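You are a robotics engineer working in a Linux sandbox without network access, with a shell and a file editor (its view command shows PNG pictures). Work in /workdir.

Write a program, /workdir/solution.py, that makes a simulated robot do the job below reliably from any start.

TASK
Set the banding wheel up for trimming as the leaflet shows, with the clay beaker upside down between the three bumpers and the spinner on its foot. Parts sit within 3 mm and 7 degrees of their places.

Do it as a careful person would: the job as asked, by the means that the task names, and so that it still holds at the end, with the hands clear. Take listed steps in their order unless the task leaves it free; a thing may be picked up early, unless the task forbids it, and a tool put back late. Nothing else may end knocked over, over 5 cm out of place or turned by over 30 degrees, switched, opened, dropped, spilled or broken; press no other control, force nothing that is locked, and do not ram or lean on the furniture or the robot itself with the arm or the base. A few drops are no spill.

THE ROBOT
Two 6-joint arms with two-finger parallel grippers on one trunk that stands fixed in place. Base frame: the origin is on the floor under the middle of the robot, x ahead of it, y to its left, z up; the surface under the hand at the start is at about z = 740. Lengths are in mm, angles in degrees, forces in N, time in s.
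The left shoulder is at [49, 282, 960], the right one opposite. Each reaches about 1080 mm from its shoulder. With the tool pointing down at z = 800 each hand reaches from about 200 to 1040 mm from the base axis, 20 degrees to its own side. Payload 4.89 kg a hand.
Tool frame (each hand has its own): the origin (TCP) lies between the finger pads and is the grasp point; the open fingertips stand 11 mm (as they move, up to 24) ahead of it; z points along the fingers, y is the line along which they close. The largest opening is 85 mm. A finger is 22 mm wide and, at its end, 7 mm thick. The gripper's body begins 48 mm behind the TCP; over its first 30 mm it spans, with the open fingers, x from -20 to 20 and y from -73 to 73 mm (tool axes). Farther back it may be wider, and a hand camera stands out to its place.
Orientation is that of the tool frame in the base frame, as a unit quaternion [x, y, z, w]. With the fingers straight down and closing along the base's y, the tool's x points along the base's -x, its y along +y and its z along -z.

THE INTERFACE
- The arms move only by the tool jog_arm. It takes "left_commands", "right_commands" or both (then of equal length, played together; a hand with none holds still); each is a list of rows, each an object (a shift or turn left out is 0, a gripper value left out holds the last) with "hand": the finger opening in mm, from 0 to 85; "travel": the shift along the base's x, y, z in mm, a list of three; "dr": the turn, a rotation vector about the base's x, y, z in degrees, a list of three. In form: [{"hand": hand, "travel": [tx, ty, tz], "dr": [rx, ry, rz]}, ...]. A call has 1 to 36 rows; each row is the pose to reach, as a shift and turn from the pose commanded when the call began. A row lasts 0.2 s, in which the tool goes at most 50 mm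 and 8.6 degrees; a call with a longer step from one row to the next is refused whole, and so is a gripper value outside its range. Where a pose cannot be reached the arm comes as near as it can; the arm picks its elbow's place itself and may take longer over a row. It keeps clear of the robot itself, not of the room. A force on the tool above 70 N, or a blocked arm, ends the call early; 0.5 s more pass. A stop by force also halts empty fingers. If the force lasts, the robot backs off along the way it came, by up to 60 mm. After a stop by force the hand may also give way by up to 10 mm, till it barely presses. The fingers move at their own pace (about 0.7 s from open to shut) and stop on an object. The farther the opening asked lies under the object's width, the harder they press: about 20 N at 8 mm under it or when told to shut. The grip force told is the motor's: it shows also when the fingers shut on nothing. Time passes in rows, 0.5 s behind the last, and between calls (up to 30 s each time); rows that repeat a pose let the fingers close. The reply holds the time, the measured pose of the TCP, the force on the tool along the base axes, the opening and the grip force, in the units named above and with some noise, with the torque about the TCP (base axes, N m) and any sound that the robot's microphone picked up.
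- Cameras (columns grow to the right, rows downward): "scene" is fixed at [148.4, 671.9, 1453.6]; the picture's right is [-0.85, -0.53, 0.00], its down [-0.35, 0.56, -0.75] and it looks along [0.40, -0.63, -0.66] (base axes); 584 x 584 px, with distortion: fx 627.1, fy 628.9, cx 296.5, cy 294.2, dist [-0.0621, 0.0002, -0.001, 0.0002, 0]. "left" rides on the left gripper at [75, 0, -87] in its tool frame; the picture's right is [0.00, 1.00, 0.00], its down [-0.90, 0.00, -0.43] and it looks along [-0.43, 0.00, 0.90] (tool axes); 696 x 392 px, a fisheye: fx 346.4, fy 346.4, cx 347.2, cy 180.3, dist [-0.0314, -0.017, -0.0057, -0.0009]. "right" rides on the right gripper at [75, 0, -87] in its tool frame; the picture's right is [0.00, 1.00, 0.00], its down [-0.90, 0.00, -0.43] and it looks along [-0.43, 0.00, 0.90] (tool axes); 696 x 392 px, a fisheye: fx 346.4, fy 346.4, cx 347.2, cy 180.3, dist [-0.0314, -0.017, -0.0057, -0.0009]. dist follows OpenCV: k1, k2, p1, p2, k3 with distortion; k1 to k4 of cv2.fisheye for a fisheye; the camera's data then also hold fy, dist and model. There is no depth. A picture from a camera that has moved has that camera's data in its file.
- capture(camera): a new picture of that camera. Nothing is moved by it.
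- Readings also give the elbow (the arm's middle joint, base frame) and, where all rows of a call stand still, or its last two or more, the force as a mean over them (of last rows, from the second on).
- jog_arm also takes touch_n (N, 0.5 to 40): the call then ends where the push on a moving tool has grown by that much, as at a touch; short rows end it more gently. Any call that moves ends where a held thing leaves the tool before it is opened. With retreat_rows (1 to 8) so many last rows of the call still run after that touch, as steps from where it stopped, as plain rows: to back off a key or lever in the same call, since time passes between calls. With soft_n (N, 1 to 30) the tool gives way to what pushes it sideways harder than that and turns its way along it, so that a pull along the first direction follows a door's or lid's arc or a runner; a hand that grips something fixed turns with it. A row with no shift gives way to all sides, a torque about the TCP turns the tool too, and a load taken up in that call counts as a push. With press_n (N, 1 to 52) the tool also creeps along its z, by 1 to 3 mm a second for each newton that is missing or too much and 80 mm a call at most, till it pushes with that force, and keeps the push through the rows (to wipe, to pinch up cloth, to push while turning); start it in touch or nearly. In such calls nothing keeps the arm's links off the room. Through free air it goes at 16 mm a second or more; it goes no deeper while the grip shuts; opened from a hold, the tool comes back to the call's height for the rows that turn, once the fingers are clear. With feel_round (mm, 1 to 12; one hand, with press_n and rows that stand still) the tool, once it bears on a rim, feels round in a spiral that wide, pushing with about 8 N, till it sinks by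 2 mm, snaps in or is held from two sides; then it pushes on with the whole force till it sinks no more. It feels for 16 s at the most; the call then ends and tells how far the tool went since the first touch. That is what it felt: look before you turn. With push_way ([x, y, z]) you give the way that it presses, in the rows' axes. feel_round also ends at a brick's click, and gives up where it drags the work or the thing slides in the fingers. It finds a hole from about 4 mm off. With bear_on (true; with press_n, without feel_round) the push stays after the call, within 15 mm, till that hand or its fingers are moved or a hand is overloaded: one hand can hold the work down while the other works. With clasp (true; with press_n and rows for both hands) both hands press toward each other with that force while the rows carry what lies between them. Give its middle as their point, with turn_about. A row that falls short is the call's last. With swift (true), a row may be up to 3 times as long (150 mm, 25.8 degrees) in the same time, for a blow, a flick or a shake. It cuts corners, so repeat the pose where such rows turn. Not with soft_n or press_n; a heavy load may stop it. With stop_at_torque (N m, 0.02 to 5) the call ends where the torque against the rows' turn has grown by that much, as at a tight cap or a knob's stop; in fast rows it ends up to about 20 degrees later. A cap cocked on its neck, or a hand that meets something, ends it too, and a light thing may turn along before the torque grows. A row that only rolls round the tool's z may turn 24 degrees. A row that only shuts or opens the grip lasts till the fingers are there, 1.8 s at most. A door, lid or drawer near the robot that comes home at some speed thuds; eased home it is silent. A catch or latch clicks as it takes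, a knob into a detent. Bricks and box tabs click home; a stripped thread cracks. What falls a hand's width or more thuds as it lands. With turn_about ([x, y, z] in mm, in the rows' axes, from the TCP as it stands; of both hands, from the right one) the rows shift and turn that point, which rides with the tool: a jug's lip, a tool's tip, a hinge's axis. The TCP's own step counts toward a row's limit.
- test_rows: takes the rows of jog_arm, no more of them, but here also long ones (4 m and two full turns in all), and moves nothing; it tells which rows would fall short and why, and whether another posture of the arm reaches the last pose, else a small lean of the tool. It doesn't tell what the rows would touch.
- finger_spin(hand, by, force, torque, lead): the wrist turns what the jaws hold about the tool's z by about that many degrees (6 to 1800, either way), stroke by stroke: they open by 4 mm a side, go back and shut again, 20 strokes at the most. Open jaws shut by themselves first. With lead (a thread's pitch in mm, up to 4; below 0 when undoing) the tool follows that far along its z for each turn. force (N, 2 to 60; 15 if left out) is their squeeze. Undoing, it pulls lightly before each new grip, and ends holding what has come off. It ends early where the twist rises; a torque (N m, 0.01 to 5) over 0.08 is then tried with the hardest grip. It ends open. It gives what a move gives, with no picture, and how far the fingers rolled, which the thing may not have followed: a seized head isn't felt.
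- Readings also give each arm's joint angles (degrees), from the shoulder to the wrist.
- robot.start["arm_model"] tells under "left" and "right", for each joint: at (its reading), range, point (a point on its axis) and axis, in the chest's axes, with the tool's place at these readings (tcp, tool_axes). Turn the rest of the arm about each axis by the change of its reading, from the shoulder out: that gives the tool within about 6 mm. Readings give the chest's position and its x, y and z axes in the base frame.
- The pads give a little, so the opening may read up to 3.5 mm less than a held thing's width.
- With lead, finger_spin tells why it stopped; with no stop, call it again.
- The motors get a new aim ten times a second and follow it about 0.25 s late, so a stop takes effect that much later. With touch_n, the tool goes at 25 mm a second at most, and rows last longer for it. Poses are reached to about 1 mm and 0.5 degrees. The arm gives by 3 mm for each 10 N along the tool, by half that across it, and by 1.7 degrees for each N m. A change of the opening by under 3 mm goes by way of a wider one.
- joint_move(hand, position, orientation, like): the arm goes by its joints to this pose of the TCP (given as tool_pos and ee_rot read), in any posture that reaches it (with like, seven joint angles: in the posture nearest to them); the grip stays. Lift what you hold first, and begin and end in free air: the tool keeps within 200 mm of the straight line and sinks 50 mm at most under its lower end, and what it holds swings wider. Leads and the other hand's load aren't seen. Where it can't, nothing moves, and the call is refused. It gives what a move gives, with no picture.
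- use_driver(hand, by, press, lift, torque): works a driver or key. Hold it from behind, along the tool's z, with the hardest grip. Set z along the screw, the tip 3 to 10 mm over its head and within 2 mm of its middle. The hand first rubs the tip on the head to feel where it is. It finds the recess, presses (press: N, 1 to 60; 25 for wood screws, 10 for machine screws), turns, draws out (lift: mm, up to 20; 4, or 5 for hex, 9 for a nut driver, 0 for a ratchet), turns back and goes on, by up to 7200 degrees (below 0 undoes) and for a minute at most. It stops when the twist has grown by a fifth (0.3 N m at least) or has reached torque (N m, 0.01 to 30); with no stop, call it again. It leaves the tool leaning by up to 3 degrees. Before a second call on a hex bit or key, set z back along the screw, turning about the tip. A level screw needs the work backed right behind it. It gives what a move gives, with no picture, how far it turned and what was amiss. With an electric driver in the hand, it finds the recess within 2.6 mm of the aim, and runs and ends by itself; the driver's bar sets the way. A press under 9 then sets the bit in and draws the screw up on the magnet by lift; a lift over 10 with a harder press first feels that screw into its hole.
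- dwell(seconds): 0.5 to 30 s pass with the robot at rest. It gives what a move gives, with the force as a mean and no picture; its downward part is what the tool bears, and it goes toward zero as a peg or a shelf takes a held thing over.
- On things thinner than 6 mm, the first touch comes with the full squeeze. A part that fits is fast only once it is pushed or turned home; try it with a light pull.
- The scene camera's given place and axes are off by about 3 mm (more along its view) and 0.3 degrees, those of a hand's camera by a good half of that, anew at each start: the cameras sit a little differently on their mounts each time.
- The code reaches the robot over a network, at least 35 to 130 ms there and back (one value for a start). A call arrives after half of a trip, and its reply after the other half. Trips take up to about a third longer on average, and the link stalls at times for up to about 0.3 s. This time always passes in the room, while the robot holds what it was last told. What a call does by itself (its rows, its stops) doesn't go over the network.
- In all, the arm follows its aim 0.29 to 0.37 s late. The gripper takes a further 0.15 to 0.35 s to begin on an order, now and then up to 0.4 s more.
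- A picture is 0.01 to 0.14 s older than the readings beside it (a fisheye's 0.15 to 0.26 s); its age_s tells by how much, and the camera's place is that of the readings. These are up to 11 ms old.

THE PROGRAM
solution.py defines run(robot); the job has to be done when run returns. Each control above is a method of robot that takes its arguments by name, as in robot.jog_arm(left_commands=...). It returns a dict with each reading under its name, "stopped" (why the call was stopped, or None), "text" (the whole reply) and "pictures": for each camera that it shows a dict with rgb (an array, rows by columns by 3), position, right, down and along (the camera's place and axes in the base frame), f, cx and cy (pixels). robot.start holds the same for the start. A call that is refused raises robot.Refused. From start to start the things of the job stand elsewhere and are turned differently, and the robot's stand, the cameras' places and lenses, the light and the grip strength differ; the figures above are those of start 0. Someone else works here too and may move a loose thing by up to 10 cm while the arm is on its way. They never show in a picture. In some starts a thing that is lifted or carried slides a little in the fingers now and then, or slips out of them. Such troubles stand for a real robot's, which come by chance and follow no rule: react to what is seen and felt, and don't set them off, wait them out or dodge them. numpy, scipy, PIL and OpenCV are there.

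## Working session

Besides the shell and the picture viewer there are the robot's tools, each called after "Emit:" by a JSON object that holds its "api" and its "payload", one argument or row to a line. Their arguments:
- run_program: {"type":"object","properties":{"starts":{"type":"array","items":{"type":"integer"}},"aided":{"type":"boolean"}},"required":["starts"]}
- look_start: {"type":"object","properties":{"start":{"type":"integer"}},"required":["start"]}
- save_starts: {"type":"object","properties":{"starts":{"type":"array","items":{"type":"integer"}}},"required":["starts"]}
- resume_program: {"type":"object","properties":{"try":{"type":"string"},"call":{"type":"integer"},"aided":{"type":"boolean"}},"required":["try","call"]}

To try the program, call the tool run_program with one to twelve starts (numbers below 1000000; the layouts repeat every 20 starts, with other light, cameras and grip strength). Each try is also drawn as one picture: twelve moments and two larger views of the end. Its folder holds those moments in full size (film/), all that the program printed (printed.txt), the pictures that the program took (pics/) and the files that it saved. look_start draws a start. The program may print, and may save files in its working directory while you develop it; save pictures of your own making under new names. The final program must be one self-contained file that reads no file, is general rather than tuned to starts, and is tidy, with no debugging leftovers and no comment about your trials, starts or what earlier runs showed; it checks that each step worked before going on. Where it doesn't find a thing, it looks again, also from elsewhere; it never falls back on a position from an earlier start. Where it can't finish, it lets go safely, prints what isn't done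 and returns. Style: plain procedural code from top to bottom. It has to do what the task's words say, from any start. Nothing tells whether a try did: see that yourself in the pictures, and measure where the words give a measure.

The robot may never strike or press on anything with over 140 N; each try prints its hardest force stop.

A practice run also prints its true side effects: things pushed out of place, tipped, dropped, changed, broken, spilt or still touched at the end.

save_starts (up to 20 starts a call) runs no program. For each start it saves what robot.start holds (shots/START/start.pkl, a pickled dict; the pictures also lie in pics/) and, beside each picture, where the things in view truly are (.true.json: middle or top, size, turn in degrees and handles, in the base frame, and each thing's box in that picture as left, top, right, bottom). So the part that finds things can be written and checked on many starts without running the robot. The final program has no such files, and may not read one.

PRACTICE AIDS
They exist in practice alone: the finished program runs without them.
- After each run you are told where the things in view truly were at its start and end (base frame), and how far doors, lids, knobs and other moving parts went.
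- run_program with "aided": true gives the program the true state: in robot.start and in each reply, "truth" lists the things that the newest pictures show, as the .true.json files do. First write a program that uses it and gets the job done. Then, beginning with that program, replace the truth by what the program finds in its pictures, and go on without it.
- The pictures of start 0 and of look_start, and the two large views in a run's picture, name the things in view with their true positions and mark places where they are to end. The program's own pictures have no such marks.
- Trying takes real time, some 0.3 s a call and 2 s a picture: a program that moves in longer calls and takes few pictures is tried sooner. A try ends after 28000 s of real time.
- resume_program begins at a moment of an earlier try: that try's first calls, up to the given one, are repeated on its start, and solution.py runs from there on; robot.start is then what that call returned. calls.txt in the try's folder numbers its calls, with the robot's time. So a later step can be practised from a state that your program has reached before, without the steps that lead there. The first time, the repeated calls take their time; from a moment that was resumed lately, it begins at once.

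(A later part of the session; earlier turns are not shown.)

```bash
cd /workdir && cat src/c_finding.py src/d_motion.py
```

```text
# ---------------------------------------------------------------- finding the parts

COUNT = {"stand": 1, "pan": 1, "head": 1, "bat": 1, "beaker": 1, "spinner": 1, "bumper": 3,
         "pin": 3, "post": 3, "bearing": 1}
# The ring (radius, height) by which a part is known from above.
RIM = {"stand": (65, 10), "pan": (99, 56.6), "bearing": (16, 12), "head": (75, 32), "bat": (78, 10),
       "bumper": (14, 15), "beaker": (22.5, 66), "spinner": (15.5, 14)}
LIKELY, FOUND, SURE = 0.3, 0.42, 0.62
FLOORS = {"pan": 3, "head": 32, "bat": 10}
# The tilts at which a part may come to rest: first the usual ones, then those after a fall.
TILTS = {"stand": [(0,)], "pan": [(0,), (6, 14)], "head": [(0,), (6, 14)], "bat": [(0,), (6, 14)],
         "pin": [(0,), (90, 180), (60, 120)], "post": [(0,), (90, 180), (70, 110)], "beaker": [(0,), (90,)],
         "bearing": [(0,), (25, 50, 90)], "bumper": [(0,), (25, 50, 90)], "spinner": [(0,), (25, 50, 90)]}
PEG = 9
BOARD_TOP = TABLE + HEIGHT["board"]
BOARD_SIZE, LEAFLET_SIZE = (200, 80), (430, 200)
BAT_REST = TABLE + 18
# Nearer to the robot than this, the hands cannot work.
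NEAREST = 245
MAP_CELL = 2.0
MAP_X, MAP_Y = np.arange(180, 1100, MAP_CELL), np.arange(-760, 760, MAP_CELL)


def table_grid(z):
    return np.stack(np.broadcast_arrays(MAP_X[:, None], MAP_Y, float(z)), -1)


def on_map(image, points):
    """Values of a map of the table under these points."""
    row = np.clip(np.round((points[..., 0] - MAP_X[0]) / MAP_CELL), 0, len(MAP_X) - 1).astype(int)
    col = np.clip(np.round((points[..., 1] - MAP_Y[0]) / MAP_CELL), 0, len(MAP_Y) - 1).astype(int)
    return image[row, col]


def laid_flat(view, z):
    """The picture laid on the level plane at z: (window of the map, light, how well it is seen)."""
    eye = view["camera"][:3, 3]
    reach = 1.2 * (eye[2] - z)
    window = np.ix_(np.abs(MAP_X - eye[0]) < reach, np.abs(MAP_Y - eye[1]) < reach)
    points = table_grid(z)[window]
    uv = project(view, points)
    steepness = (eye[2] - z) / np.linalg.norm(points - eye, axis=-1)
    weight = (sample(view["clear"], uv) > 0.99) * np.clip((steepness - 0.64) / 0.16, 0, 1)
    return window, sample(view["light"], uv), weight.astype(np.float32)


def edge_field(light):
    """Strength (0 to 1) and doubled direction of the edges in a picture, as complex numbers."""
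    tone = light ** 0.3
    field = ((cv2.Sobel(tone, cv2.CV_32F, 1, 0) + 1j * cv2.Sobel(tone, cv2.CV_32F, 0, 1)) ** 2).sum(-1)
    return field / (np.abs(field) + 0.12)


def ring_kernel(inner, outer):
    """A soft ring on the map that sums to 1, and the doubled direction from its middle."""
    cells = np.arange(-int(outer / MAP_CELL) - 1, int(outer / MAP_CELL) + 2)
    offset = cells + 1j * cells[:, None]
    radius = MAP_CELL * np.abs(offset)
    ring = np.clip(1 - np.abs(radius - np.clip(radius, inner, outer)) / MAP_CELL, 0, 1)
    return ring / ring.sum(), np.exp(2j * np.angle(offset))


def spread_over(image, kernel):
    return cv2.filter2D(image.astype(np.float32), -1, kernel.astype(np.float32), borderType=cv2.BORDER_CONSTANT)


def hint_map(views, name, z):
    """How much each place looks like the part in all pictures, with its rim or its body at height z."""
    colour, shape, patch, lone, weights = np.zeros((5, len(MAP_X), len(MAP_Y)), np.float32)
    for view in views:
        window, light, weight = laid_flat(view, z)
        like = likeness(light, name) * weight
        if name in SLENDER:
            core, around = ring_kernel(0, 3)[0], ring_kernel(14, 18)[0]
            shape[window] += spread_over(weight - like, around)
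            weights[window] += spread_over(weight, core)
        else:
            radius = RIM[name][0]
            core, (rim, direction) = ring_kernel(0.6 * radius, 0.8 * radius)[0], ring_kernel(radius, radius)
            field = edge_field(light)
            for component in (np.real, np.imag):
                shape[window] += spread_over(component(field) * weight, rim * component(direction))
            weights[window] += spread_over(weight, rim)
            if name in SQUAT:
                # One that leans shows no ring, only a lone patch of edges in its colour.
                inside, around, busy = ring_kernel(0, 13)[0], ring_kernel(26, 34)[0], np.abs(field)
                patch[window] += spread_over(busy * like, inside)
                lone[window] += spread_over(busy * weight, inside) - spread_over(busy * weight, around)
        colour[window] += spread_over(like, core)
    weights += 0.2
    return (colour * (0.1 * weights + shape) + 1.5 * patch * lone) / weights ** 2


def near(mask, distance):
    """The cells of the map within this distance of the marked ones."""
    return MAP_CELL * ndimage.distance_transform_edt(~mask) <= distance if mask.any() else mask


def disc(centre, radius):
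    return np.hypot(MAP_X[:, None] - centre[0], MAP_Y - centre[1]) < radius


def wide_parts(mask, radius):
    """What is left of a map where a disc of this radius fits in."""
    return near(~near(~mask, radius), radius)


def outside_rectangle(x, y, angle, size):
    along, across = heading(angle), heading(angle + 90)
    return np.maximum(np.abs(x * along[0] + y * along[1]) - size[0] / 2,
                      np.abs(x * across[0] + y * across[1]) - size[1] / 2)


def best_rectangle(evidence, size):
    """The rectangle of this size in front of the robot that stands out most on a map, along its near half."""
    half = int(np.hypot(*size) / 2 / MAP_CELL) + 10
    cells = MAP_CELL * np.arange(-half, half + 1)
    in_front = (MAP_X[:, None] > 300) & (np.abs(MAP_Y) < 500)
    tried = []
    for angle in range(0, 180, 2):
        outside = outside_rectangle(cells[:, None], cells, angle, size)
        border = (np.abs(outside) < 14) * (cells[:, None] < 0) * -np.sign(outside)
        scores = spread_over(evidence, border + 0.06 * (outside < 0)) * in_front
        tried.append((scores.max(), angle, *np.unravel_index(scores.argmax(), scores.shape)))
    _, angle, row, col = max(tried)
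    return outside_rectangle(MAP_X[:, None] - MAP_X[row], MAP_Y - MAP_Y[col], angle, size) < 0


def map_table(views, large):
    """Maps of the bare table, of the parts board and of the leaflet, given the large parts."""
    bare, busy, seen, wood, seen_high = np.zeros((5, len(MAP_X), len(MAP_Y)), np.float32)
    for view in views:
        window, light, weight = laid_flat(view, TABLE)
        plain = (likeness(light, "table") > 0.5) & (np.abs(edge_field(light)) < 0.3)
        plain = ndimage.binary_opening(plain, np.ones((7, 7)))
        bare[window] += weight * plain
        busy[window] += weight * ~plain
        seen[window] += weight
        window, light, weight = laid_flat(view, BOARD_TOP)
        wood[window] += weight * likeness(light, "wood")
        seen_high[window] += weight
    covered = ~free_of(large)
    board = best_rectangle(wood / (seen_high + 0.02) * ~covered, BOARD_SIZE)
    leaflet = best_rectangle(busy / (seen + 0.02) * ~covered * ~board, LEAFLET_SIZE)
    bare = (bare > 0) & ~leaflet
    labels, _ = ndimage.label(wide_parts(bare, 11))
    floor = bare & near(labels == 1 + np.bincount(labels.ravel())[1:].argmax(), 8)
    return {"bare": floor, "board": board, "leaflet": leaflet}


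def tall_things(maps, parts, radius):
    """The leaflet, and all else of at least this radius that is neither table nor board nor one of these parts."""
    known = maps["bare"] | maps["leaflet"] | near(maps["board"], 14) | ~free_of(parts, 31)
    return maps["leaflet"] | wide_parts(~known, radius)


def resting_poses(name, level, tilt):
    """The ways in which a part may rest on a surface at this tilt, with its waist over the origin."""
    poses = [pose_at((0, 0, 0), tilt * heading(angle)) for angle in np.arange(0, 360, 22.5 if tilt % 180 else 360)]
    poses = [shifted(pose, (0, 0, level - lowest(name, pose)) - waist(name, pose) * (1, 1, 0)) for pose in poses]
    if name in SLENDER and level == BOARD_TOP and tilt == 0:
        poses.append(shifted(poses[0], -PEG * UP))
    return poses


def end_for_end(name, pose):
    """A lying part turned half round on the spot."""
    return pose_at(waist(name, pose), (0, 0, 180)) @ shifted(pose, -waist(name, pose))


def lowest(name, pose):
    """Height of a part's lowest point."""
    outline = np.array(PROFILE[name])
    return pose[2, 3] + (outline[:, 1] * pose[2, 2] - outline[:, 0] * np.hypot(pose[0, 2], pose[1, 2])).min()


def board_round(name, pose):
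    """The piece of the parts board that hides the peg of a part standing in it."""
    sunk = name in SLENDER and tilt_of(pose) < 10 and abs(pose[2, 3] + PEG - BOARD_TOP) < 2
    return [("board", upright(pose[:3, 3], TABLE))] if sunk else []


def settle(views, name, pose, reach, others=()):
    """Fit a part that rests near this pose: within reach of it, or more likely close by."""
    others = [*others, *board_round(name, pose)]
    lean = 8 if abs(wrap(tilt_of(pose), 90)) > 1 else 0
    spin = 8 if name in HOLES or 1 < tilt_of(pose) < 179 else 0
    starts = peaks_of(views, name, slid(pose, 2, 0.5), others, 1)
    if reach > 2:
        starts += peaks_of(views, name, slid(pose, reach, max(0.5, reach / 10)), others, 1 + reach // 4)
    fits = []
    for start, _ in starts:
        if name in HOLES:
            start = best_of(views, name, spun(start, np.arange(-60, 60, 1.5)), others)[0]
        fits.append(fit_pose(views, name, start, (3, 3, lean * RADIUS[name] / 300, lean, lean, spin), others))
    return max(fits, key=lambda fit: fit[1])


def shows(view, name, place):
    """The share of a part's outline that would be in clear view if it stood here."""
    points = arc(RADIUS[name], 0, circle(16))[:, :3] + place
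    ahead = apply(inverse(view["camera"]), points)[:, 2] > 0
    return float((sample(view["clear"], project(view, points)) * ahead).mean())


def locate(views, name, place, levels, others=()):
    """The pose in which the part best explains the pictures near this place, and how well it does."""
    views = [view for view in views if shows(view, name, place) > 0.4]
    views = sorted(views, key=lambda view: np.linalg.norm(view["camera"][:3, 3] - place))[:4]
    best, best_score = None, 0.0
    for rank, tilts in enumerate(TILTS[name] if views else []):
        poses = [shifted(pose, place * (1, 1, 0)) for level in levels for tilt in tilts
                 for pose in resting_poses(name, level, tilt)]
        reach = 12 if RADIUS[name] > 20 else 8
        tried = [peak for pose in poses for peak in
                 peaks_of(views, name, slid(pose, reach, 2), [*others, *board_round(name, pose)], 1 if rank else 3)]
        poses = [pose for pose, _ in sorted(tried, key=lambda entry: -entry[1])[:4]]
        poses += [end_for_end(name, pose) for pose in poses if name in SLENDER and abs(pose[2, 2]) < 0.1]
        for pose in poses:
            pose, score = settle(views, name, pose, 2, others)
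            if score - 0.05 * rank > best_score:
                best, best_score = pose, score - 0.05 * rank
        if best_score > 0.8:
            break
    return best, best_score


def usual_levels(name):
    if name == "bat":
        return [BAT_REST, TABLE]
    return [TABLE, BOARD_TOP] if name in SLENDER + SQUAT else [TABLE]


def find_parts(views, name, wanted, levels, allowed, others=()):
    """Up to so many poses of this kind of part in the allowed area of the map, the surest first."""
    if not allowed.any():
        return []
    rises = (7, 18) if name in SLENDER else (RIM[name][1],)
    heights = sorted({level + rise for level in levels for rise in rises})
    maps = np.array([hint_map(views, name, z) for z in heights])
    hints = maps.max(0) * allowed * (MAP_X[:, None] > NEAREST)
    found = []
    for _ in range(wanted + 10):
        row, col = np.unravel_index(hints.argmax(), hints.shape)
        if hints[row, col] < 0.01 or sum(score > SURE for _, score in found) >= wanted:
            break
        place = np.array([MAP_X[row], MAP_Y[col], heights[maps[:, row, col].argmax()]])
        hints[disc(place, max(14, RADIUS[name]))] = 0
        pose, score = locate(views, name, place, levels, others)
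        if score > LIKELY and on_map(allowed, middle(name, pose)) and all(
                depth_in(other, apply(inverse(other_pose), waist(name, pose))) < 0 for other, other_pose in others):
            found = sorted([*found, (pose, score)], key=lambda entry: -entry[1])
            found = [entry for i, entry in enumerate(found) if all(
                flat_distance(middle(name, entry[0]), middle(name, better)) > 15 for better, _ in found[:i])]
    return found


def free_of(parts, margin=5):
    """The area of the map that lies this far clear of these parts."""
    area = np.ones((len(MAP_X), len(MAP_Y)), bool)
    for part in parts:
        area &= ~disc(middle(part["name"], part["pose"]), RADIUS[part["name"]] + margin)
    return area


def take_stock(views):
    """All parts that these pictures show, and the maps of the table."""
    parts, maps, allowed = [], None, True
    for name, wanted in COUNT.items():
        if maps is None and name in SQUAT + SLENDER:
            maps = map_table(views, parts)
            allowed = ~near(tall_things(maps, parts, 40), 12) & near(~maps["bare"], 4)
        area = allowed & free_of(parts, 5 if name in SLENDER else 10)
        for pose, score in find_parts(views, name, wanted, usual_levels(name), area)[:wanted]:
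            parts.append({"name": name, "pose": pose, "score": score})
    maps["tall"] = tall_things(maps, [part for part in parts if part["score"] > FOUND], 24)
    for key in ("board", "tall"):
        outside, inside = ndimage.distance_transform_edt(~maps[key]), ndimage.distance_transform_edt(maps[key])
        maps["from " + key] = MAP_CELL * (outside - inside)
    # The table goes on under all parts but the bat, which has a rest.  Beyond the parts, it may end anywhere.
    taken = ~free_of(parts) | maps["board"]
    fixed = ~free_of([part for part in parts if part["name"] == "bat"]) | maps["board"] | maps["tall"]
    maps["bare"] = (maps["bare"] | near(taken, 25)) & ~fixed
    maps["bare"] &= np.outer(*[ndimage.binary_fill_holes(taken.any(axis)) for axis in (1, 0)])
    return parts, maps
# ---------------------------------------------------------------- moving and looking

# Where each arm's first two axes cross, and how far its two long links may span.
SHOULDER = {"left": np.array([60.0, 420.0, 960.0]), "right": np.array([60.0, -420.0, 960.0])}
FULL_STRETCH = 810
SIDE = {"left": 1, "right": -1}
DOWN = pose_at((0, 0, 0), (0, 180, 0))
WIDE_OPEN = 85
LOOKOUT = TABLE + 310
BETWEEN_HANDS = (520, 0)


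def tool_at(position, yaw=0.0, pitch=0.0):
    """A tool pose; with a pitch the fingers lean toward the yaw's heading, away from the camera."""
    return pose_at(position, (0, 0, yaw)) @ pose_at((0, 0, 0), (0, -pitch, 0)) @ DOWN


def tool_of(job, hand):
    pose = pose_at(job["state"][hand + "_tool_pos"])
    pose[:3, :3] = Rotation.from_quat(job["state"][hand + "_ee_rot"]).as_matrix()
    return pose


def gap_of(job, hand):
    return job["state"][hand + "_finger_gap"]


def bearing_of(hand, point):
    """The direction of the arm when its wrist, which stands 133 mm off the arm's plane, is over a point."""
    aside = SIDE[hand] * np.arcsin(133 / max(134, flat_distance(point, SHOULDER[hand])))
    return np.degrees(np.arctan2(point[1] - SHOULDER[hand][1], point[0] - SHOULDER[hand][0]) + aside)


def wrist_joints(hand, tool):
    """The middles of the wrist's three joints, from the hand back to the forearm."""
    wrist = apply(tool, (0, 0, -242))
    across = heading(bearing_of(hand, wrist) + 90)
    inward = np.cross(across, tool[:3, 2])
    joint = wrist + 100 * inward / np.linalg.norm(inward)
    return wrist, joint, joint + 127 * SIDE[hand] * across


def stretch(hand, tool):
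    return np.linalg.norm(wrist_joints(hand, tool)[2] - SHOULDER[hand])


def roll_of(hand, tool):
    """How far the wrist is rolled from its middle in this pose."""
    wrist = apply(tool, (0, 0, -242))
    return wrap(np.degrees(np.arctan2(-tool[0, 1], tool[1, 1])) - bearing_of(hand, wrist))


def between(hand, start, goal, step):
    """Poses from one to another in steps that a row allows, rolling the wrist the way that it can go."""
    yaws = [roll_of(hand, pose) + bearing_of(hand, apply(pose, (0, 0, -242))) for pose in (start, goal)]
    first, last = [Rotation.from_euler("z", -yaw, degrees=True) * Rotation.from_matrix(pose[:3, :3])
                   for yaw, pose in zip(yaws, (start, goal))]
    lean, shift = (last * first.inv()).as_rotvec(degrees=True), goal[:3, 3] - start[:3, 3]
    count = int(max(np.linalg.norm(shift) / step, np.hypot(np.linalg.norm(lean), yaws[1] - yaws[0]) / 7.5)) + 1
    return [pose_at(start[:3, 3] + t * shift, (0, 0, yaws[0] + t * (yaws[1] - yaws[0]))) @
            pose_at((0, 0, 0), t * lean) @ pose_at((0, 0, 0), first.as_rotvec(degrees=True))
            for t in np.arange(1, count + 1) / count]


def rows_to(start, poses):
    return [{"travel": (pose[:3, 3] - start[:3, 3]).tolist(),
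             "dr": Rotation.from_matrix(pose[:3, :3] @ start[:3, :3].T).as_rotvec(degrees=True).tolist()}
            for pose in poses]


def move(job, hand, goals, opening=None, step=42, rest=2, touch=None):
    """Take the tool through these poses.  With touch (N) it stops at a push; returns whether it did."""
    path = [tool_of(job, hand)]
    for goal in goals:
        path += between(hand, path[-1], goal, step)
    path = path[1:]
    while path:
        count = len(path) if len(path) <= 22 else 18
        poses, path = path[:count], path[count:]
        rows = rows_to(tool_of(job, hand), poses + poses[-1:] * (2 if path else rest))
        if opening is not None:
            rows = [dict(row, hand=opening) for row in rows]
        options = {"touch_n": touch} if touch else {}
        job["state"] = job["robot"].jog_arm(**{hand + "_commands": rows}, **options)
        check_hold(job, hand)
        if job["state"]["stopped"] and touch:
            return True
        miss = tool_of(job, hand) - poses[-1]
        if job["state"]["stopped"] or np.linalg.norm(miss[:3, 3]) > 20 or np.abs(miss[:3, :3]).max() > 0.1:
            raise RuntimeError(f"the {hand} hand did not get where it was sent: {job['state']['stopped']}")
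    return False


def check_hold(job, hand):
    hold = job["hold"]
    if hold and hold["hand"] == hand and gap_of(job, hand) < hold["gap"] - 3:
        part = hold["part"]
        part["pose"], part["score"], job["hold"] = tool_of(job, hand) @ hold["pose"], 0.0, None
        raise RuntimeError(f"the {part['name']} slipped out of the fingers")


def set_fingers(job, hand, opening):
    job["state"] = job["robot"].jog_arm(**{hand + "_commands": [{"hand": opening}] * 3})


def in_reach(job, hand, goal):
    start = tool_of(job, hand)
    above = between(hand, start, shifted(goal, 50 * UP), 400)[::-6][::-1]
    reply = job["robot"].test_rows(**{hand + "_commands": rows_to(start, above + [goal])})
    return "fall short" not in reply["text"]


def snapshot(job, hand):
    return job["robot"].capture(camera=hand)["pictures"][hand], tool_of(job, hand), gap_of(job, hand)


def look(job, hand):
    return make_view(*snapshot(job, hand), job["mount"][hand], job["white"][hand])


# ---------------------------------------------------------------- keeping clear of things

def gripper_points(opening):
    """Points on the gripper, its wrist and its camera, in the tool frame."""
    points = []
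    for first, last in gripper_blocks(opening) + [[(-62, 32, -28, 28), (-120, 32, -28, 28)]]:
        for z, x, a, b in np.linspace(first, last, 5):
            points += [(px, py, z) for px in np.linspace(-x, x, 4) for py in np.linspace(a, b, 2 + int(abs(b - a) / 12))]
    points = np.array(points)
    points[-5 * 4 * 6:, 0] += 70
    return np.vstack([points] + [arc(45, z, circle(16))[:, :3] for z in (-85, -130, -180)])


def wrist_points(hand, tool):
    """Points on the underside of the arm's wrist."""
    return np.vstack([arc(50, centre[2] - 55, circle(12), centre)[:, :3] for centre in wrist_joints(hand, tool)])


def room_from_tall(job, points):
    """Tall things are known by their foot; the leaflet leans back from it."""
    return on_map(job["maps"]["from tall"], points) + 0.25 * (points[:, 2] - TABLE) + 100 * (points[:, 2] > TABLE + 300)


def clearance(job, hand, tool, opening, parts):
    """How much room (20 at most) the hand has as it comes down to this pose among these parts."""
    points = np.vstack([apply(tool, gripper_points(opening)), wrist_points(hand, tool)])
    room = min(20, room_from_tall(job, points).min(), 10 * (points[:, 2].min() - TABLE))
    low = points[points[:, 2] < BOARD_TOP + 0.5]
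    if len(low):
        room = min(room, on_map(job["maps"]["from board"], low).min())
    points = np.vstack([points + lift * UP for lift in (0, 20, 40, 60)])
    for part in parts:
        close = points[np.linalg.norm(points - middle(part["name"], part["pose"]), axis=1) < RADIUS[part["name"]] + 50]
        if len(close):
            room = min(room, -depth_in(part["name"], apply(inverse(part["pose"]), close)).max())
    return room


def awkwardness(job, hand, tool, opening, parts):
    """The cost of a tool pose: little room, a far rolled or leaning wrist, a long reach."""
    roll, lean, reach = abs(roll_of(hand, tool)), 180 - tilt_of(tool), stretch(hand, shifted(tool, 70 * UP))
    if roll > 160 or lean > 62 or not 200 < reach < FULL_STRETCH + 5:
        return np.inf
    room = clearance(job, hand, tool, opening, parts)
    if room < 0:
        return np.inf
    strain = 0.1 * max(0, reach - 750) + 4 * max(0, reach - FULL_STRETCH + 5)
    return max(0, 15 - room) + 4 * max(0, 3 - room) + 0.03 * roll + 0.4 * lean + strain


def raised(job, hand, tool, opening, parts, room=12):
    """A tool pose, lifted as far as it takes to have room all round."""
    for lift in range(0, 120, 10):
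        if clearance(job, hand, shifted(tool, lift * UP), opening, parts) > room:
            break
    return shifted(tool, lift * UP)


def travel(job, hand, goal, opening=None):
    """Go to a pose over the top of everything on the way, with the other hand out of the way."""
    if job["hand"] != hand:
        park(job)
        job["hand"] = hand
    start, hold = tool_of(job, hand), job["hold"]
    body = gripper_points(WIDE_OPEN if opening == WIDE_OPEN else gap_of(job, hand))
    if hold:
        name = hold["part"]["name"]
        body = np.vstack([body] + [apply(hold["pose"], arc(r, z, circle(16))[:, :3]) for r, z in PROFILE[name]])
    routes = []
    for back in (0, 60, 120):
        corners = [shifted(pose, (-back * (pose[0, 3] > 600), 0, 0)) for pose in (start, goal)]
        poses = [start] + between(hand, start, corners[0], 15) + between(hand, *corners, 15) + between(hand, corners[1], goal, 15)
        swept = np.vstack([np.vstack([apply(pose, body), wrist_points(hand, pose)]) - pose[2, 3] * UP for pose in poses])
        height = TABLE + HEIGHT["stand"] + 10 - swept[:, 2].min()
        for part in job["parts"]:
            centre = middle(part["name"], part["pose"])
            over = np.hypot(*(swept - centre).T[:2]) < RADIUS[part["name"]] + 35
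            if over.any() and not (hold and part is hold["part"]):
                height = max(height, 2 * centre[2] - lowest(part["name"], part["pose"]) + 14 - swept[over, 2].min())
        height = max(height, min(start[2, 3], goal[2, 3]))
        excess = max(stretch(hand, shifted(pose, max(0, height - pose[2, 3]) * UP)) for pose in corners) - FULL_STRETCH
        merit = min(10, room_from_tall(job, swept + height * UP).min()) - 0.02 * back - max(0, excess)
        routes.append((merit, height, corners, back))
    _, height, corners, back = max(routes, key=lambda route: route[0])
    poses = [start, *corners, goal] if back else [start, goal]
    goals = [shifted(pose, max(0, height - pose[2, 3]) * UP) for pose in poses]
    if opening is not None and start[2, 3] < height - 20:
        move(job, hand, goals[:1], rest=0)
        goals = goals[1:]
    move(job, hand, goals, opening, step=32 if hold else 45)
    if np.linalg.norm((tool_of(job, hand) - goal)[:3, 3]) > 2 and move(job, hand, [goal], step=10, touch=10):
        raise RuntimeError(f"the {hand} hand met something on its way down")


def park(job):
    """Bring the hand that worked last up and out to its own side."""
    hand = job["hand"]
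    if hand and job["maps"]:
        travel(job, hand, tool_at((430, 520 * SIDE[hand], LOOKOUT)), None if job["hold"] else WIDE_OPEN)
        job["hand"] = None
```

```bash
cd /workdir && cat src/e_looking.py
```

```text
# ---------------------------------------------------------------- keeping track of the parts

# Parts that are out of sight once another is on.
COVERS = {"bearing": "head", "head": "bat", "pin": "bat", "post": "bumper"}
# Two grids from which the whole table shows: (distances to the hand's own side, distances ahead).
SWEEPS = [((135, 400), (380, 590, 790)), ((50, 280), (330, 520, 740))]


def but(job, part):
    """The other parts, as far as their places are known."""
    return [other for other in job["parts"] if other is not part and other["score"] > 0]


def stage(part):
    return STAGES.index(part["name"])


def wheel(job):
    """The parts that are in their seats, from the stand up."""
    return sorted((part for part in job["parts"] if part["done"]), key=stage)


def loose(job):
    """The parts that are not in their seats, in the order of the leaflet."""
    return sorted((part for part in job["parts"] if not part["done"]), key=stage)


def mounted(job, name):
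    return [part for part in wheel(job) if part["name"] == name]


def free_seats(job, name):
    """The poses that a part of this kind may take on the wheel."""
    seats = []
    for base in mounted(job, SEATS[name][0]):
        for foot in apply(base["pose"], seats_on_base(name)):
            if all(flat_distance(foot, other["pose"][:3, 3]) > 20 for other in mounted(job, name)):
                yaws = THIRDS if name == "bat" else range(0, 360, 15)
                seats += [upright(foot, foot[2], yaw_of(base["pose"]) + yaw) for yaw in yaws]
    return seats


def in_seat(job, part):
    """Whether a part's pose is that of a seat on the wheel."""
    name = part["name"]
    feet = apply(mounted(job, SEATS[name][0])[0]["pose"], seats_on_base(name))
    return min(flat_distance(foot, part["pose"][:3, 3]) for foot in feet) < 2.8


def is_covered(job, part):
    return any(flat_distance(cover["pose"][:3, 3], part["pose"][:3, 3]) < RADIUS[cover["name"]]
               for cover in mounted(job, COVERS.get(part["name"])))


def screens(job, part):
    """The parts near this one that may hide some of it."""
    centre = middle(part["name"], part["pose"])
    return [(other["name"], other["pose"]) for other in but(job, part)
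            if flat_distance(centre, other["pose"][:3, 3]) < RADIUS[part["name"]] + RADIUS[other["name"]] + 50]


def sweep(job, number):
    """Pictures of the whole table, from a grid of places; the first sweep also calibrates the cameras."""
    (columns, rows), views = SWEEPS[number], []
    for hand in sorted(SIDE, key=lambda hand: hand != job["hand"]):
        shots = []
        for y, xs in zip(columns, (rows, rows[::-1])):
            for x in xs:
                goal = tool_at((x, y * SIDE[hand] - 45, LOOKOUT), 25 * np.sin(job["setbacks"]))
                if job["maps"]:
                    travel(job, hand, goal, WIDE_OPEN)
                else:
                    move(job, hand, [goal], WIDE_OPEN, step=48)
                shots.append(snapshot(job, hand))
        move(job, hand, [tool_at((430, 520 * SIDE[hand], LOOKOUT))], step=48, rest=0)
        job["hand"] = None
        if hand not in job["white"]:
            calibrate(job, hand, shots)
        views += [make_view(*shot, job["mount"][hand]) for shot in shots]
    return views


def calibrate(job, hand, shots):
    picture = job["robot"].start["pictures"][hand]
    camera = np.eye(4)
    camera[:3] = np.array([picture[key] for key in ("right", "down", "along", "position")]).T
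    given = inverse(tool_of({"state": job["robot"].start}, hand)) @ camera
    views = [make_view(*shot, given) for shot in shots]
    fitted, share = fit_mount(views, given)
    job["mount"][hand] = fitted if share > 0.5 else given
    job["white"][hand] = np.median([view["white"] for view in views], 0)


def survey(job):
    """Find the parts and map the table, with a second sweep from other places if some are missing."""
    move(job, "left", [tool_at((430, 520, LOOKOUT))], WIDE_OPEN, step=48, rest=0)
    job["hand"] = "right"
    views = sweep(job, 0)
    job["parts"], job["maps"] = stock = take_stock(views)
    if len(job["parts"]) < sum(COUNT.values()):
        fresh = sweep(job, 1)
        job["parts"], job["maps"] = max(take_stock(fresh), take_stock(views + fresh), stock, key=lambda stock: len(stock[0]))
    for name, wanted in COUNT.items():
        missing = wanted - sum(part["name"] == name for part in job["parts"])
        job["parts"] += [{"name": name, "pose": upright((600, 0), TABLE), "score": 0.0} for _ in range(missing)]
    for part in job["parts"]:
        part["done"] = part["name"] == "stand"
    for part in but(job, None):
        if part["score"] < SURE or tilt_of(part["pose"]) > 1:
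            inspect(job, part)


def hand_for(job, point):
    return min(SIDE, key=lambda hand: flat_distance(point, SHOULDER[hand]) - 60 * (hand == job["hand"]))


def look_at(job, hand, point, height, yaws):
    """Pictures of a place from this high above it, one for each roll of the wrist."""
    views = []
    for yaw in yaws:
        way = heading(bearing_of(hand, point) + yaw)
        position = point + (75 - 0.33 * height) * way + (height - 87) * UP
        excess = max(0, 1.25 * (stretch(hand, tool_at(position)) + 10 - FULL_STRETCH),
                     min(120, 50 - on_map(job["maps"]["from tall"], position)))
        excess = min(excess, flat_distance(position, SHOULDER[hand]) - 270)
        position = position - excess * heading(bearing_of(hand, point))
        goal = raised(job, hand, tool_at(position, bearing_of(hand, point) + yaw), WIDE_OPEN, job["parts"])
        travel(job, hand, goal, WIDE_OPEN)
        views.append(look(job, hand))
    return views


def note(job, part, pose, score):
    """Take down a part's pose; the whole wheel moves with its pan, and all that turns with the head or the bat."""
    name = part["name"]
    if part["done"] and (name in HOLES or name == "pan" and flat_distance(pose[:3, 3], part["pose"][:3, 3]) > 3):
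        turn = wrap(yaw_of(pose) - yaw_of(part["pose"]), 120) if name in HOLES else 0
        change = pose_at(pose[:3, 3], (0, 0, turn)) @ pose_at(-part["pose"][:3, 3])
        for other in wheel(job)[3 if name in HOLES else 0:]:
            other["pose"] = change @ other["pose"]
    part["pose"], part["score"] = pose, score


def spot(job, part, views, area):
    """Look for a part in an area of these pictures, on the table or on the wheel; returns whether it is there."""
    name, area = part["name"], area & (job["maps"]["from tall"] > 12)
    if part["done"]:
        found = find_parts(views, name, 1, [part["pose"][2, 3]], area)
    else:
        low = [other for other in but(job, part) if name not in BULKY or RADIUS[other["name"]] > 20]
        found = find_parts(views, name, 1, usual_levels(name), area & free_of(low, 5 if name in SLENDER else 10))
        area = area & free_of([other for other in but(job, part) if other["name"] == name], 11)
        floors = [other for other in but(job, part) if other["name"] in FLOORS]
        for floor in [other for other in floors if other["done"]][-1:] + [other for other in floors if not other["done"]]:
            if not any(score > 0.75 for _, score in found):
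                others = [(other["name"], other["pose"]) for other in (wheel(job) if floor["done"] else [floor])]
                level = floor["pose"][2, 3] + FLOORS[floor["name"]]
                found += find_parts(views, name, 1, [level], area & ~free_of([floor]), others)
    found = [entry for entry in found if entry[1] > FOUND]
    if found:
        note(job, part, *max(found, key=lambda entry: entry[1]))
    return bool(found)


def inspect(job, part):
    """Make sure how a part rests, from close by and from two sides; returns whether it is there."""
    centre = middle(part["name"], part["pose"])
    views = look_at(job, hand_for(job, centre), centre, 190 + RADIUS[part["name"]], (-45, 45))
    part["score"] = 0.0
    return spot(job, part, views, disc(centre, 35))


def search(job, part):
    """Find a part anew: round its last place, round the wheel, then on the whole table; returns whether it did."""
    area = free_of([])
    for where in (middle(part["name"], part["pose"]), wheel(job)[0]["pose"][:3, 3], 0, 1):
        if isinstance(where, int):
            views, reach = sweep(job, where), True
        else:
            centre = np.array([*np.clip(where[:2], (300, -550), (900, 550)), TABLE])
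            views, reach = look_at(job, hand_for(job, centre), centre, 340, (-60, 0, 60)), disc(centre, 210)
        for _ in range(2):
            if not spot(job, part, views, area & reach):
                break
            area &= ~disc(middle(part["name"], part["pose"]), 10)
            if inspect(job, part):
                return True
    return False


def confirm(job, part, views, reach):
    """Bring a part's pose up to date from pictures; returns whether it is still about where it was."""
    name, others = part["name"], screens(job, part)
    pose, score = settle(views, name, part["pose"], reach, others)
    there = score > (LIKELY if reach < 4 and name != "post" else FOUND)
    if there and name in SLENDER and score < 0.7:
        # One that stands beside its hole looks much like one that stands in it.
        there = settle(views, name, shifted(pose, PEG * UP), 6, others)[1] < score + 0.2
    if there:
        note(job, part, pose, score)
    return there


def review(job, hand):
    """Look the wheel over from two sides: what has left its seat is to be fitted anew, what was lost may sit in one."""
    built = wheel(job)
    base = built[:2][-1]
    views = look_at(job, hand, base["pose"][:3, 3] + 70 * UP, 220, (-45, 45))
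    if not confirm(job, base, views, 6):
        base["score"] = 0.0
        return
    shown = [part for part in built[2:] if not is_covered(job, part)]
    for part in shown:
        if not confirm(job, part, views, 3):
            part["score"] = 0.0
    for part in [part for part in shown if part["score"] == 0 or not in_seat(job, part)]:
        part["done"] = False
    for part in loose(job):
        if part["score"] == 0 and part["name"] == loose(job)[0]["name"]:
            for seat in {tuple(seat[:3, 3]): seat for seat in free_seats(job, part["name"])}.values():
                seated = dict(part, pose=seat)
                if confirm(job, seated, views, 4) and in_seat(job, seated):
                    part.update(seated, done=True)
                    break
    job["reviewed"] = True
```

```bash
cd /workdir && cat src/f_handling.py
```

```text
# ---------------------------------------------------------------- picking up

# How a part is gripped from above: (width between the pads, opening, fingertips above its foot).
GRIP = {"pan": (43, 62, 11), "bearing": (32, 50, 3), "head": (53.5, 60, 20), "pin": (12, 30, 12),
        "bat": (59.5, 77, 1), "post": (14, 32, 12), "bumper": (28, 46, 3), "beaker": (56, 76, 42),
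        "spinner": (31, 48, 5.5)}
# Where the bulky parts are gripped: (distance from the axis, its angle to the closing line's normal, yaws).
HANDLES = {"pan": (0, 0, range(0, 180, 15)), "head": (11.5, 0, THIRDS), "bat": (47.7, 90, range(0, 360, 15))}


def with_corner_at(point, yaw, pitch, width):
    """The tool pose in which the lowest edge of the shut fingertips lies at this point."""
    tool = tool_at(point, yaw, pitch)
    return shifted(tool, -tool[:3, :3] @ (11 * np.sign(pitch), 0, fingertip(width)))


def is_upright(part):
    return part["name"] in BULKY or tilt_of(part["pose"]) < 10


def grasps(part, tipping):
    """Tool poses in which a part may be gripped as it rests; with tipping, so that it can be stood up."""
    name, pose = part["name"], part["pose"]
    width, _, rise = GRIP[name]
    tilt, footward = tilt_of(pose), np.degrees(np.arctan2(-pose[1, 2], -pose[0, 2]))
    if name in BULKY:
        distance, angle, yaws = HANDLES[name]
        return [pose @ with_corner_at(distance * heading(yaw) + rise * UP, yaw + angle + flip, 0, width)
                for yaw in yaws for flip in (0, 180)]
    if is_upright(part):
        return [with_corner_at(pose[:3, 3] + rise * UP - 4 * np.sign(pitch) * heading(yaw), yaw, pitch, width)
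                for yaw in range(0, 360, 15) for pitch in (0, -20)]
    floor, point = lowest(name, pose) + 1.5, waist(name, pose)
    if tilt > 135:
        # One that stands on its head is gripped with a leaning hand, so that it can be laid down.
        return [with_corner_at((*point[:2], max(point[2] - 9, floor)), yaw, 40 * tipping, width)
                for yaw in range(0, 360, 15)]
    if tipping and tilt > 58:
        # The hand leans one way now and the other way once the part stands; the camera's side may sink less.
        options = []
        for side, final_lean in ((1, 55), (-1, 35)):
            point = apply(pose, (0, 0, 3 + 15 * (name == "beaker") + 22 * np.sin(np.radians(final_lean))))
            across = np.sin(np.radians(tilt)) * UP + np.cos(np.radians(tilt)) * heading(footward)
            point = point - across * min(14, (point[2] - floor) / across[2])
            options.append(with_corner_at(point, footward + 90 - 90 * side, side * (tilt - final_lean), width))
        return options
    heights = [max(point[2] - max(6, RADIUS[name] / 2), floor)] + [point[2] - 0.2] * (name in SQUAT)
    return [with_corner_at((*point[:2], z), footward + flip, 0, width)
            for z in heights for flip in ((0,) if tipping and tilt > 36 else (0, 180))]


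def rated_grasps(job, part, tipping, parts):
    """(cost, hand, number in the list of grasps) for the grasps that have room, the best first."""
    opening = GRIP[part["name"]][1]
    rated = []
    for hand in SIDE:
        detour = 0.03 * max(0, -SIDE[hand] * part["pose"][1, 3]) + 4 * (hand != job["hand"])
        for number, tool in enumerate(grasps(part, tipping)):
            rated.append((awkwardness(job, hand, tool, opening, parts) + detour, hand, number))
    return sorted(entry for entry in rated if entry[0] < np.inf)


def grip_cost(job, part, tipping, parts):
    return min(rated_grasps(job, part, tipping, parts), default=(np.inf,))[0]


def nearest(poses, pose):
    return min(poses, key=lambda other: np.linalg.norm((other - pose) * (100, 100, 100, 1)))


def align(job, hand, goal, point, tolerance):
    """Shift the tool until a point of it lies, seen from above, where it does in the goal pose.

    The arm ignores shifts under a millimetre, so each is made on the way up and down again.
    """
    for _ in range(3):
        tool = tool_of(job, hand)
        miss = apply(goal, point) - apply(tool, point)
        if np.hypot(*miss[:2]) < tolerance and abs(miss[2]) < 1.2:
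            break
        move(job, hand, [shifted(tool, miss + 3 * UP), shifted(tool, miss)], rest=1)


def lose(part, reason):
    """Give up what is known of a part's pose, and with it the step in hand."""
    part["score"] = 0.0
    raise RuntimeError(reason)


def choose_grasp(job, part, tipping, seats):
    """The hand and the tool pose with which to grip a part, if possible so that it can reach one of these seats.

    The more setbacks there have been, the more the choice is varied.
    """
    options, others, opening = grasps(part, tipping), but(job, part), GRIP[part["name"]][1]
    chance, rated = np.random.default_rng(job["setbacks"]), []
    for cost, hand, number in rated_grasps(job, part, tipping, others):
        tool_on_part = inverse(part["pose"]) @ options[number]
        serves = any(awkwardness(job, hand, seat @ tool_on_part, opening, others) < 45 for seat in seats)
        rated.append((not serves, cost + 3 * job["setbacks"] * chance.random(), hand, number))
    for _, _, hand, number in sorted(rated)[:8]:
        if in_reach(job, hand, options[number]):
            return hand, options[number]
    lose(part, f"the {part['name']} is out of the fingers' reach")


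def pick(job, part, tipping=False, seats=()):
    """Grip a part and lift it clear."""
    name = part["name"]
    width, opening, _ = GRIP[name]
    hand, grasp = choose_grasp(job, part, tipping, seats)
    top = 2 * middle(name, part["pose"])[2] - lowest(name, part["pose"])
    lift = top + 18 - apply(grasp, gripper_points(opening))[:, 2].min()
    way = part["pose"][:3, 2] if name in BULKY else UP
    travel(job, hand, raised(job, hand, shifted(grasp, lift * way), opening, but(job, part), 3), opening)
    for reach in (9, 3):
        if not confirm(job, part, [look(job, hand)], reach):
            lose(part, f"the {name} is not where it was")
        grasp = nearest(grasps(part, tipping), grasp)
        hover = shifted(grasp, lift * way)
        if np.linalg.norm((hover - tool_of(job, hand)) * (50, 50, 50, 1)) < 2.5:
            break
        move(job, hand, [hover], step=12)
    if move(job, hand, [grasp], step=5, touch=6) and tool_of(job, hand)[2, 3] > grasp[2, 3] + 2.5:
        lose(part, f"the fingers met something on their way down to the {name}")
    if confirm(job, part, [look(job, hand)], 2):
        grasp = nearest(grasps(part, tipping), grasp)
    align(job, hand, grasp, (0, 0, 20), 1.0)
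    set_fingers(job, hand, width - 8 if name == "beaker" else 0)
    if not width - 4 < gap_of(job, hand) < width + 3:
        set_fingers(job, hand, opening)
        lose(part, f"the fingers did not close on the {name}")
    held = inverse(tool_of(job, hand)) @ part["pose"]
    if name != "bat":
        held = shifted(held, (0, -middle(name, held)[1], 0))
    job["hold"] = {"hand": hand, "part": part, "pose": held, "gap": gap_of(job, hand), "origin": part["pose"]}
    part["done"] = False
    move(job, hand, [shifted(tool_of(job, hand), 24 * way)], step=8, rest=0)
    track(job, look(job, hand))


def track(job, view):
    """Bring the held part's pose in the fingers up to date from a picture: it may have slid down, or swung."""
    hold, tool = job["hold"], view["tool"]
    part, axes = hold["part"], view["tool"][:3, :3]
    name, pose = part["name"], tool @ hold["pose"]
    spin = 1 if name in HOLES else 0
    spread = (0.5, 0.5, 0.1, 0.3, 0.5, spin)
    fits = [fit_pose([view], name, pose, spread, axes=axes)]
    for first in (1.5, 6):
        start = best_of([view], name, np.array([shifted(pose, -drop * UP) for drop in first + np.arange(0, 5, 0.5)]))[0]
        fits.append(fit_pose([view], name, start, spread, axes=axes))
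    if max(score for _, score in fits) < (0.25 if name == "pin" else 0.55):
        tried = []
        for pitch in (0,) if name in SQUAT else range(-30, 31, 6):
            turned = tool @ pose_at((0, 0, 18), (0, pitch, 0)) @ pose_at((0, 0, -18)) @ hold["pose"]
            tried.append(best_of([view], name, slid(turned, 9, 1, axes.T[[0, 2]] * ((0.5,), (1,)))))
        for start, _ in sorted(tried, key=lambda entry: -entry[1])[:3]:
            fits.append(fit_pose([view], name, start, (1, 0.5, 2, 1, 1 if name in SQUAT else 4, 2 * spin), axes=axes))
    pose, score = max(fits, key=lambda fit: fit[1] + 0.12 * (fit is fits[0]))
    part["pose"], part["score"], hold["pose"] = pose, max(score, 0.01), inverse(tool) @ pose


# ---------------------------------------------------------------- putting down

def seat_cost(job, seat):
    """How awkward it is for the hand to bring what it holds into this pose."""
    hold = job["hold"]
    part = hold["part"]
    return awkwardness(job, hold["hand"], seat @ inverse(hold["pose"]), GRIP[part["name"]][1], but(job, part))


def open_spots(job, part, hand, margin, wish):
    """Some places on the bare table with this much room round the part, near the wished one and farther off."""
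    name = part["name"]
    area = ~near(~job["maps"]["bare"] | ~free_of(but(job, part)), RADIUS[name] + margin)
    area &= ~disc(wheel(job)[0]["pose"][:3, 3], RADIUS["pan"] + RADIUS[name] + 55)
    area &= (job["maps"]["from tall"] > RADIUS[name] + 60) & (MAP_X[:, None] > 300)
    area &= disc(SHOULDER[hand], 820) & ~disc(SHOULDER[hand], 330)
    places = sorted(table_grid(TABLE)[::10, ::10][area[::10, ::10]], key=lambda place: flat_distance(place, wish))
    return [places[i] for i in (0, 3, 8, 16, 30, 50, 80, 120, 180) if i < len(places)]


def let_go(job):
    """Open the fingers and draw them straight up."""
    hold, job["hold"] = job["hold"], None
    hand, part = hold["hand"], hold["part"]
    tool = tool_of(job, hand)
    part["pose"] = tool @ hold["pose"]
    set_fingers(job, hand, GRIP[part["name"]][1])
    move(job, hand, [shifted(tool, 20 * UP)], step=7, rest=0)
    move(job, hand, [shifted(tool, 55 * UP)], opening=GRIP[part["name"]][1])


def rated_spots(job, pose, wish):
    """(cost, pose) for putting the held part down at the tilt of this pose, on the roomiest spots that will do.

    One that is left lying is to lie handy for tipping up.  Leaning fingers may reach the table just before the part.
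    """
    hold = job["hold"]
    part, name, rated = hold["part"], hold["part"]["name"], []
    pose = shifted(pose, -np.array([*middle(name, pose)[:2], lowest(name, pose)]))
    flat = pose_at((0, 0, 0), 90 * tilt_axis(pose))
    flat = shifted(flat, RADIUS[name] * UP - middle(name, flat))
    for margin in (60, 40, 22, 8):
        for place in open_spots(job, part, hold["hand"], margin, wish):
            for yaw in range(0, 360, 30):
                spot_pose = upright(place, TABLE, yaw)
                cost = seat_cost(job, shifted(spot_pose @ pose, 6 * UP)) + 0.02 * flat_distance(place, wish)
                if tilt_of(pose) > 61 and cost < np.inf:
                    cost += 2 * min(99, grip_cost(job, {"name": name, "pose": spot_pose @ flat}, True, but(job, part)))
                rated.append((cost, spot_pose @ pose))
        rated = sorted((entry for entry in rated if entry[0] < np.inf), key=lambda entry: entry[0])
        if rated and rated[0][0] < 150:
            break
    return rated


def table_seat(job, wish):
    """A free spot of the table for the held part, as upright as the grip allows; or else where it came from."""
    hold = job["hold"]
    hanging = DOWN @ hold["pose"]
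    tilt = tilt_of(hanging)
    for righting in (tilt, min(tilt, 30), 0) if hold["part"]["name"] in SQUAT and tilt < 75 else (tilt, 0):
        for _, seat in rated_spots(job, pose_at((0, 0, 0), -righting * tilt_axis(hanging)) @ hanging, wish)[:3]:
            if in_reach(job, hold["hand"], seat @ inverse(hold["pose"])):
                return seat
    return hold["origin"]


def set_down(job, wish):
    """Put the held part on the table, near the wished place."""
    hold, seat = job["hold"], table_seat(job, wish)
    hand, part = hold["hand"], hold["part"]
    travel(job, hand, shifted(seat @ inverse(hold["pose"]), 25 * UP))
    track(job, look(job, hand))
    tool = seat @ inverse(hold["pose"])
    move(job, hand, [shifted(tool, 12 * UP)], step=8, rest=1)
    if not move(job, hand, [shifted(tool, -16 * UP)], step=1.5, touch=2.5):
        raise RuntimeError(f"the {part['name']} did not reach the table")
    let_go(job)
    part["pose"] = seat
    if not (is_upright(part) and confirm(job, part, [look(job, hand)], 5)):
        inspect(job, part)
    if seat is hold["origin"]:
        raise RuntimeError(f"there is no free spot for the {part['name']}")


# ---------------------------------------------------------------- building up the wheel

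def insert(job):
    """Bring the held part into its seat; it is let go only once it has sunk in."""
    hold = job["hold"]
    hand, part = hold["hand"], hold["part"]
    name = part["name"]
    base, depth = mounted(job, SEATS[name][0])[0], SEATS[name][4]
    seat = min(free_seats(job, name), key=lambda seat: seat_cost(job, seat))
    if seat_cost(job, seat) == np.inf:
        raise RuntimeError(f"there is no room to seat the {name} in this grip")
    travel(job, hand, shifted(seat, (depth + 16) * UP) @ inverse(hold["pose"]))
    for attempt in range(5):
        view = look(job, hand)
        track(job, view)
        if name not in BULKY and not confirm(job, base, [view], 3):
            raise RuntimeError(f"the {base['name']} is not where it was")
        seat = nearest(free_seats(job, name), seat)
        feeler = (0.7 if name in SLENDER else 1.3) * (attempt > 1) * heading(yaw_of(base["pose"]) + 120 * attempt)
        if name == "bumper":
            # Its play on the post is used to leave the beaker more room.
            feeler = feeler + 0.7 * (seat - base["pose"])[:3, 3] * (1, 1, 0) / POST_CIRCLE
        aim = shifted(seat, feeler + (depth + 3) * UP) @ inverse(hold["pose"])
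        if move(job, hand, [aim], step=5, touch=8):
            raise RuntimeError(f"the {name} met something above its seat")
        align(job, hand, aim, hold["pose"][:3, 3], 0.5)
        for force in (4,) if name == "beaker" else (4, 10):
            tool = tool_of(job, hand)
            above = (tool @ hold["pose"])[2, 3] - seat[2, 3]
            move(job, hand, [shifted(tool, -(above + 5) * UP)], step=2.5, touch=force)
            above = (tool_of(job, hand) @ hold["pose"])[2, 3] - seat[2, 3]
            if above < 1.5 or above > depth - 0.8:
                break
        if -2.5 < above < 1.5:
            let_go(job)
            part["pose"] = seat
            return
        move(job, hand, [shifted(tool_of(job, hand), (depth + 16 - above) * UP)], step=8)
    raise RuntimeError(f"the {name} does not go into its seat")


def fit_part(job, part):
    """One step of the leaflet: fetch a part, seat it and see that it sits there."""
    name = part["name"]
    pick(job, part, seats=free_seats(job, name))
    insert(job)
    hand, centre = job["hand"], middle(name, part["pose"])
    seen = confirm(job, part, [look(job, hand)], 2) and (name not in SLENDER or part["score"] > SURE)
    seen = seen or confirm(job, part, look_at(job, hand, centre, 150 + RADIUS[name], (-45, 45)), 2)
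    if not seen or not in_seat(job, part):
        lose(part, f"the {name} does not show in its seat")
    part["done"] = True


def relocate(job, part):
    """Move a part to a free spot of the table, and stand it up on the way if there is room for that."""
    tipping = not is_upright(part) and grip_cost(job, part, True, but(job, part)) < 42
    pick(job, part, tipping)
    set_down(job, part["pose"][:3, 3])


def room_from_wheel(job, part):
    centre = middle(part["name"], part["pose"])
    return flat_distance(centre, wheel(job)[0]["pose"][:3, 3]) - RADIUS["pan"] - RADIUS[part["name"]]


def crowds_wheel(job, part):
    """Whether a loose part is where the wheel is going to grow, or would be hard to grip beside it."""
    room = room_from_wheel(job, part)
    if not 3 < room < 70:
        return room <= 3
    coming = [{"name": name, "pose": shifted(wheel(job)[0]["pose"], rise * UP)}
              for name, rise in (("pan", 20), ("head", 62), ("bat", 94)) if STAGES.index(name) < stage(part)]
    now, then = [grip_cost(job, part, False, but(job, part) + more) for more in ([], coming)]
    return then > max(now + 3, 20)


def take_down(job):
    """Take the wheel apart from the top, up to the next bulky part, to get at what has fallen in."""
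    for part in wheel(job)[:0:-1]:
        relocate(job, part)
        if part["name"] in BULKY:
            break


def make_room(job, part):
    """Move away what keeps the fingers from a part."""
    if grip_cost(job, part, False, wheel(job)) < np.inf:
        relocate(job, min((other for other in but(job, part) if not other["done"]), key=lambda other: flat_distance(
            middle(other["name"], other["pose"]), middle(part["name"], part["pose"])) - RADIUS[other["name"]]))
    elif room_from_wheel(job, part) < 70 and len(wheel(job)) > 1:
        take_down(job)
    else:
        lose(part, f"there is no room to grip the {part['name']}")


def next_step(job):
    """Do what is most pressing: look, search, clear the way, or fit the part that is due."""
    built, waiting = wheel(job), loose(job)
    lost = [part for part in built[:2] + waiting if part["score"] == 0]
    if not job["reviewed"] and not (lost and lost[0]["done"]):
        review(job, hand_for(job, (waiting or built)[0]["pose"][:3, 3]))
    elif lost:
        if not search(job, lost[0]):
            if lost[0]["done"] or len(built) == 1:
                raise RuntimeError(f"the {lost[0]['name']} is not to be found")
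            take_down(job)
    elif stage(built[-1]) > stage(waiting[0]):
        relocate(job, built[-1])
    else:
        due = [part for part in waiting if part["name"] == waiting[0]["name"]]
        astray = [part for part in waiting if not is_upright(part) or stage(part) > stage(due[0]) and crowds_wheel(job, part)]
        part = min(astray or due, key=lambda part: (room_from_wheel(job, part) > 3,
                                                    hand_for(job, part["pose"][:3, 3]) != job["hand"],
                                                    room_from_wheel(job, part)))
        if grip_cost(job, part, False, but(job, part)) == np.inf:
            make_room(job, part)
        elif astray:
            relocate(job, part)
        else:
            fit_part(job, part)
        job["reviewed"] = bool(loose(job)) and loose(job)[0]["name"] not in BULKY


def recover(job):
    """After a mishap: lift the hand clear, and put down what it holds."""
    hand = job["hand"]
    if hand:
        tool = tool_of(job, hand)
        if not job["hold"] and gap_of(job, hand) < 25:
            set_fingers(job, hand, 30)
        move(job, hand, [shifted(tool, np.clip(TABLE + 200 - tool[2, 3], 1, 70) * UP)], step=12)
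    if job["hold"]:
        set_down(job, BETWEEN_HANDS)


def attempt(job, action):
    """Carry out an action, once the last mishap is cleared up; returns whether that went without another."""
    try:
        if job["upset"]:
            recover(job)
            job["upset"] = False
        action(job)
    except (RuntimeError, job["robot"].Refused) as trouble:
        print("Setback:", trouble)
        job.update(upset=True, reviewed=False, setbacks=job["setbacks"] + 1)
    return not job["upset"]


def run(robot):
    job = {"robot": robot, "state": robot.start, "mount": {}, "white": {}, "maps": None, "parts": [],
           "hand": None, "hold": None, "reviewed": False, "upset": False, "setbacks": 0}
    most_built = 0
    for _ in range(150):
        attempt(job, next_step if job["parts"] else survey)
        if len(wheel(job)) > most_built:
            most_built, job["setbacks"] = len(wheel(job)), 0
        complete = job["reviewed"] and not loose(job)
        if complete or job["setbacks"] > 10:
            break
    for _ in range(3):
        if attempt(job, park):
            break
    missing = ", ".join(part["name"] for part in loose(job))
    print("The wheel is set up." if complete else "Not done: " + (missing or "the wheel could not be looked over"))
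```

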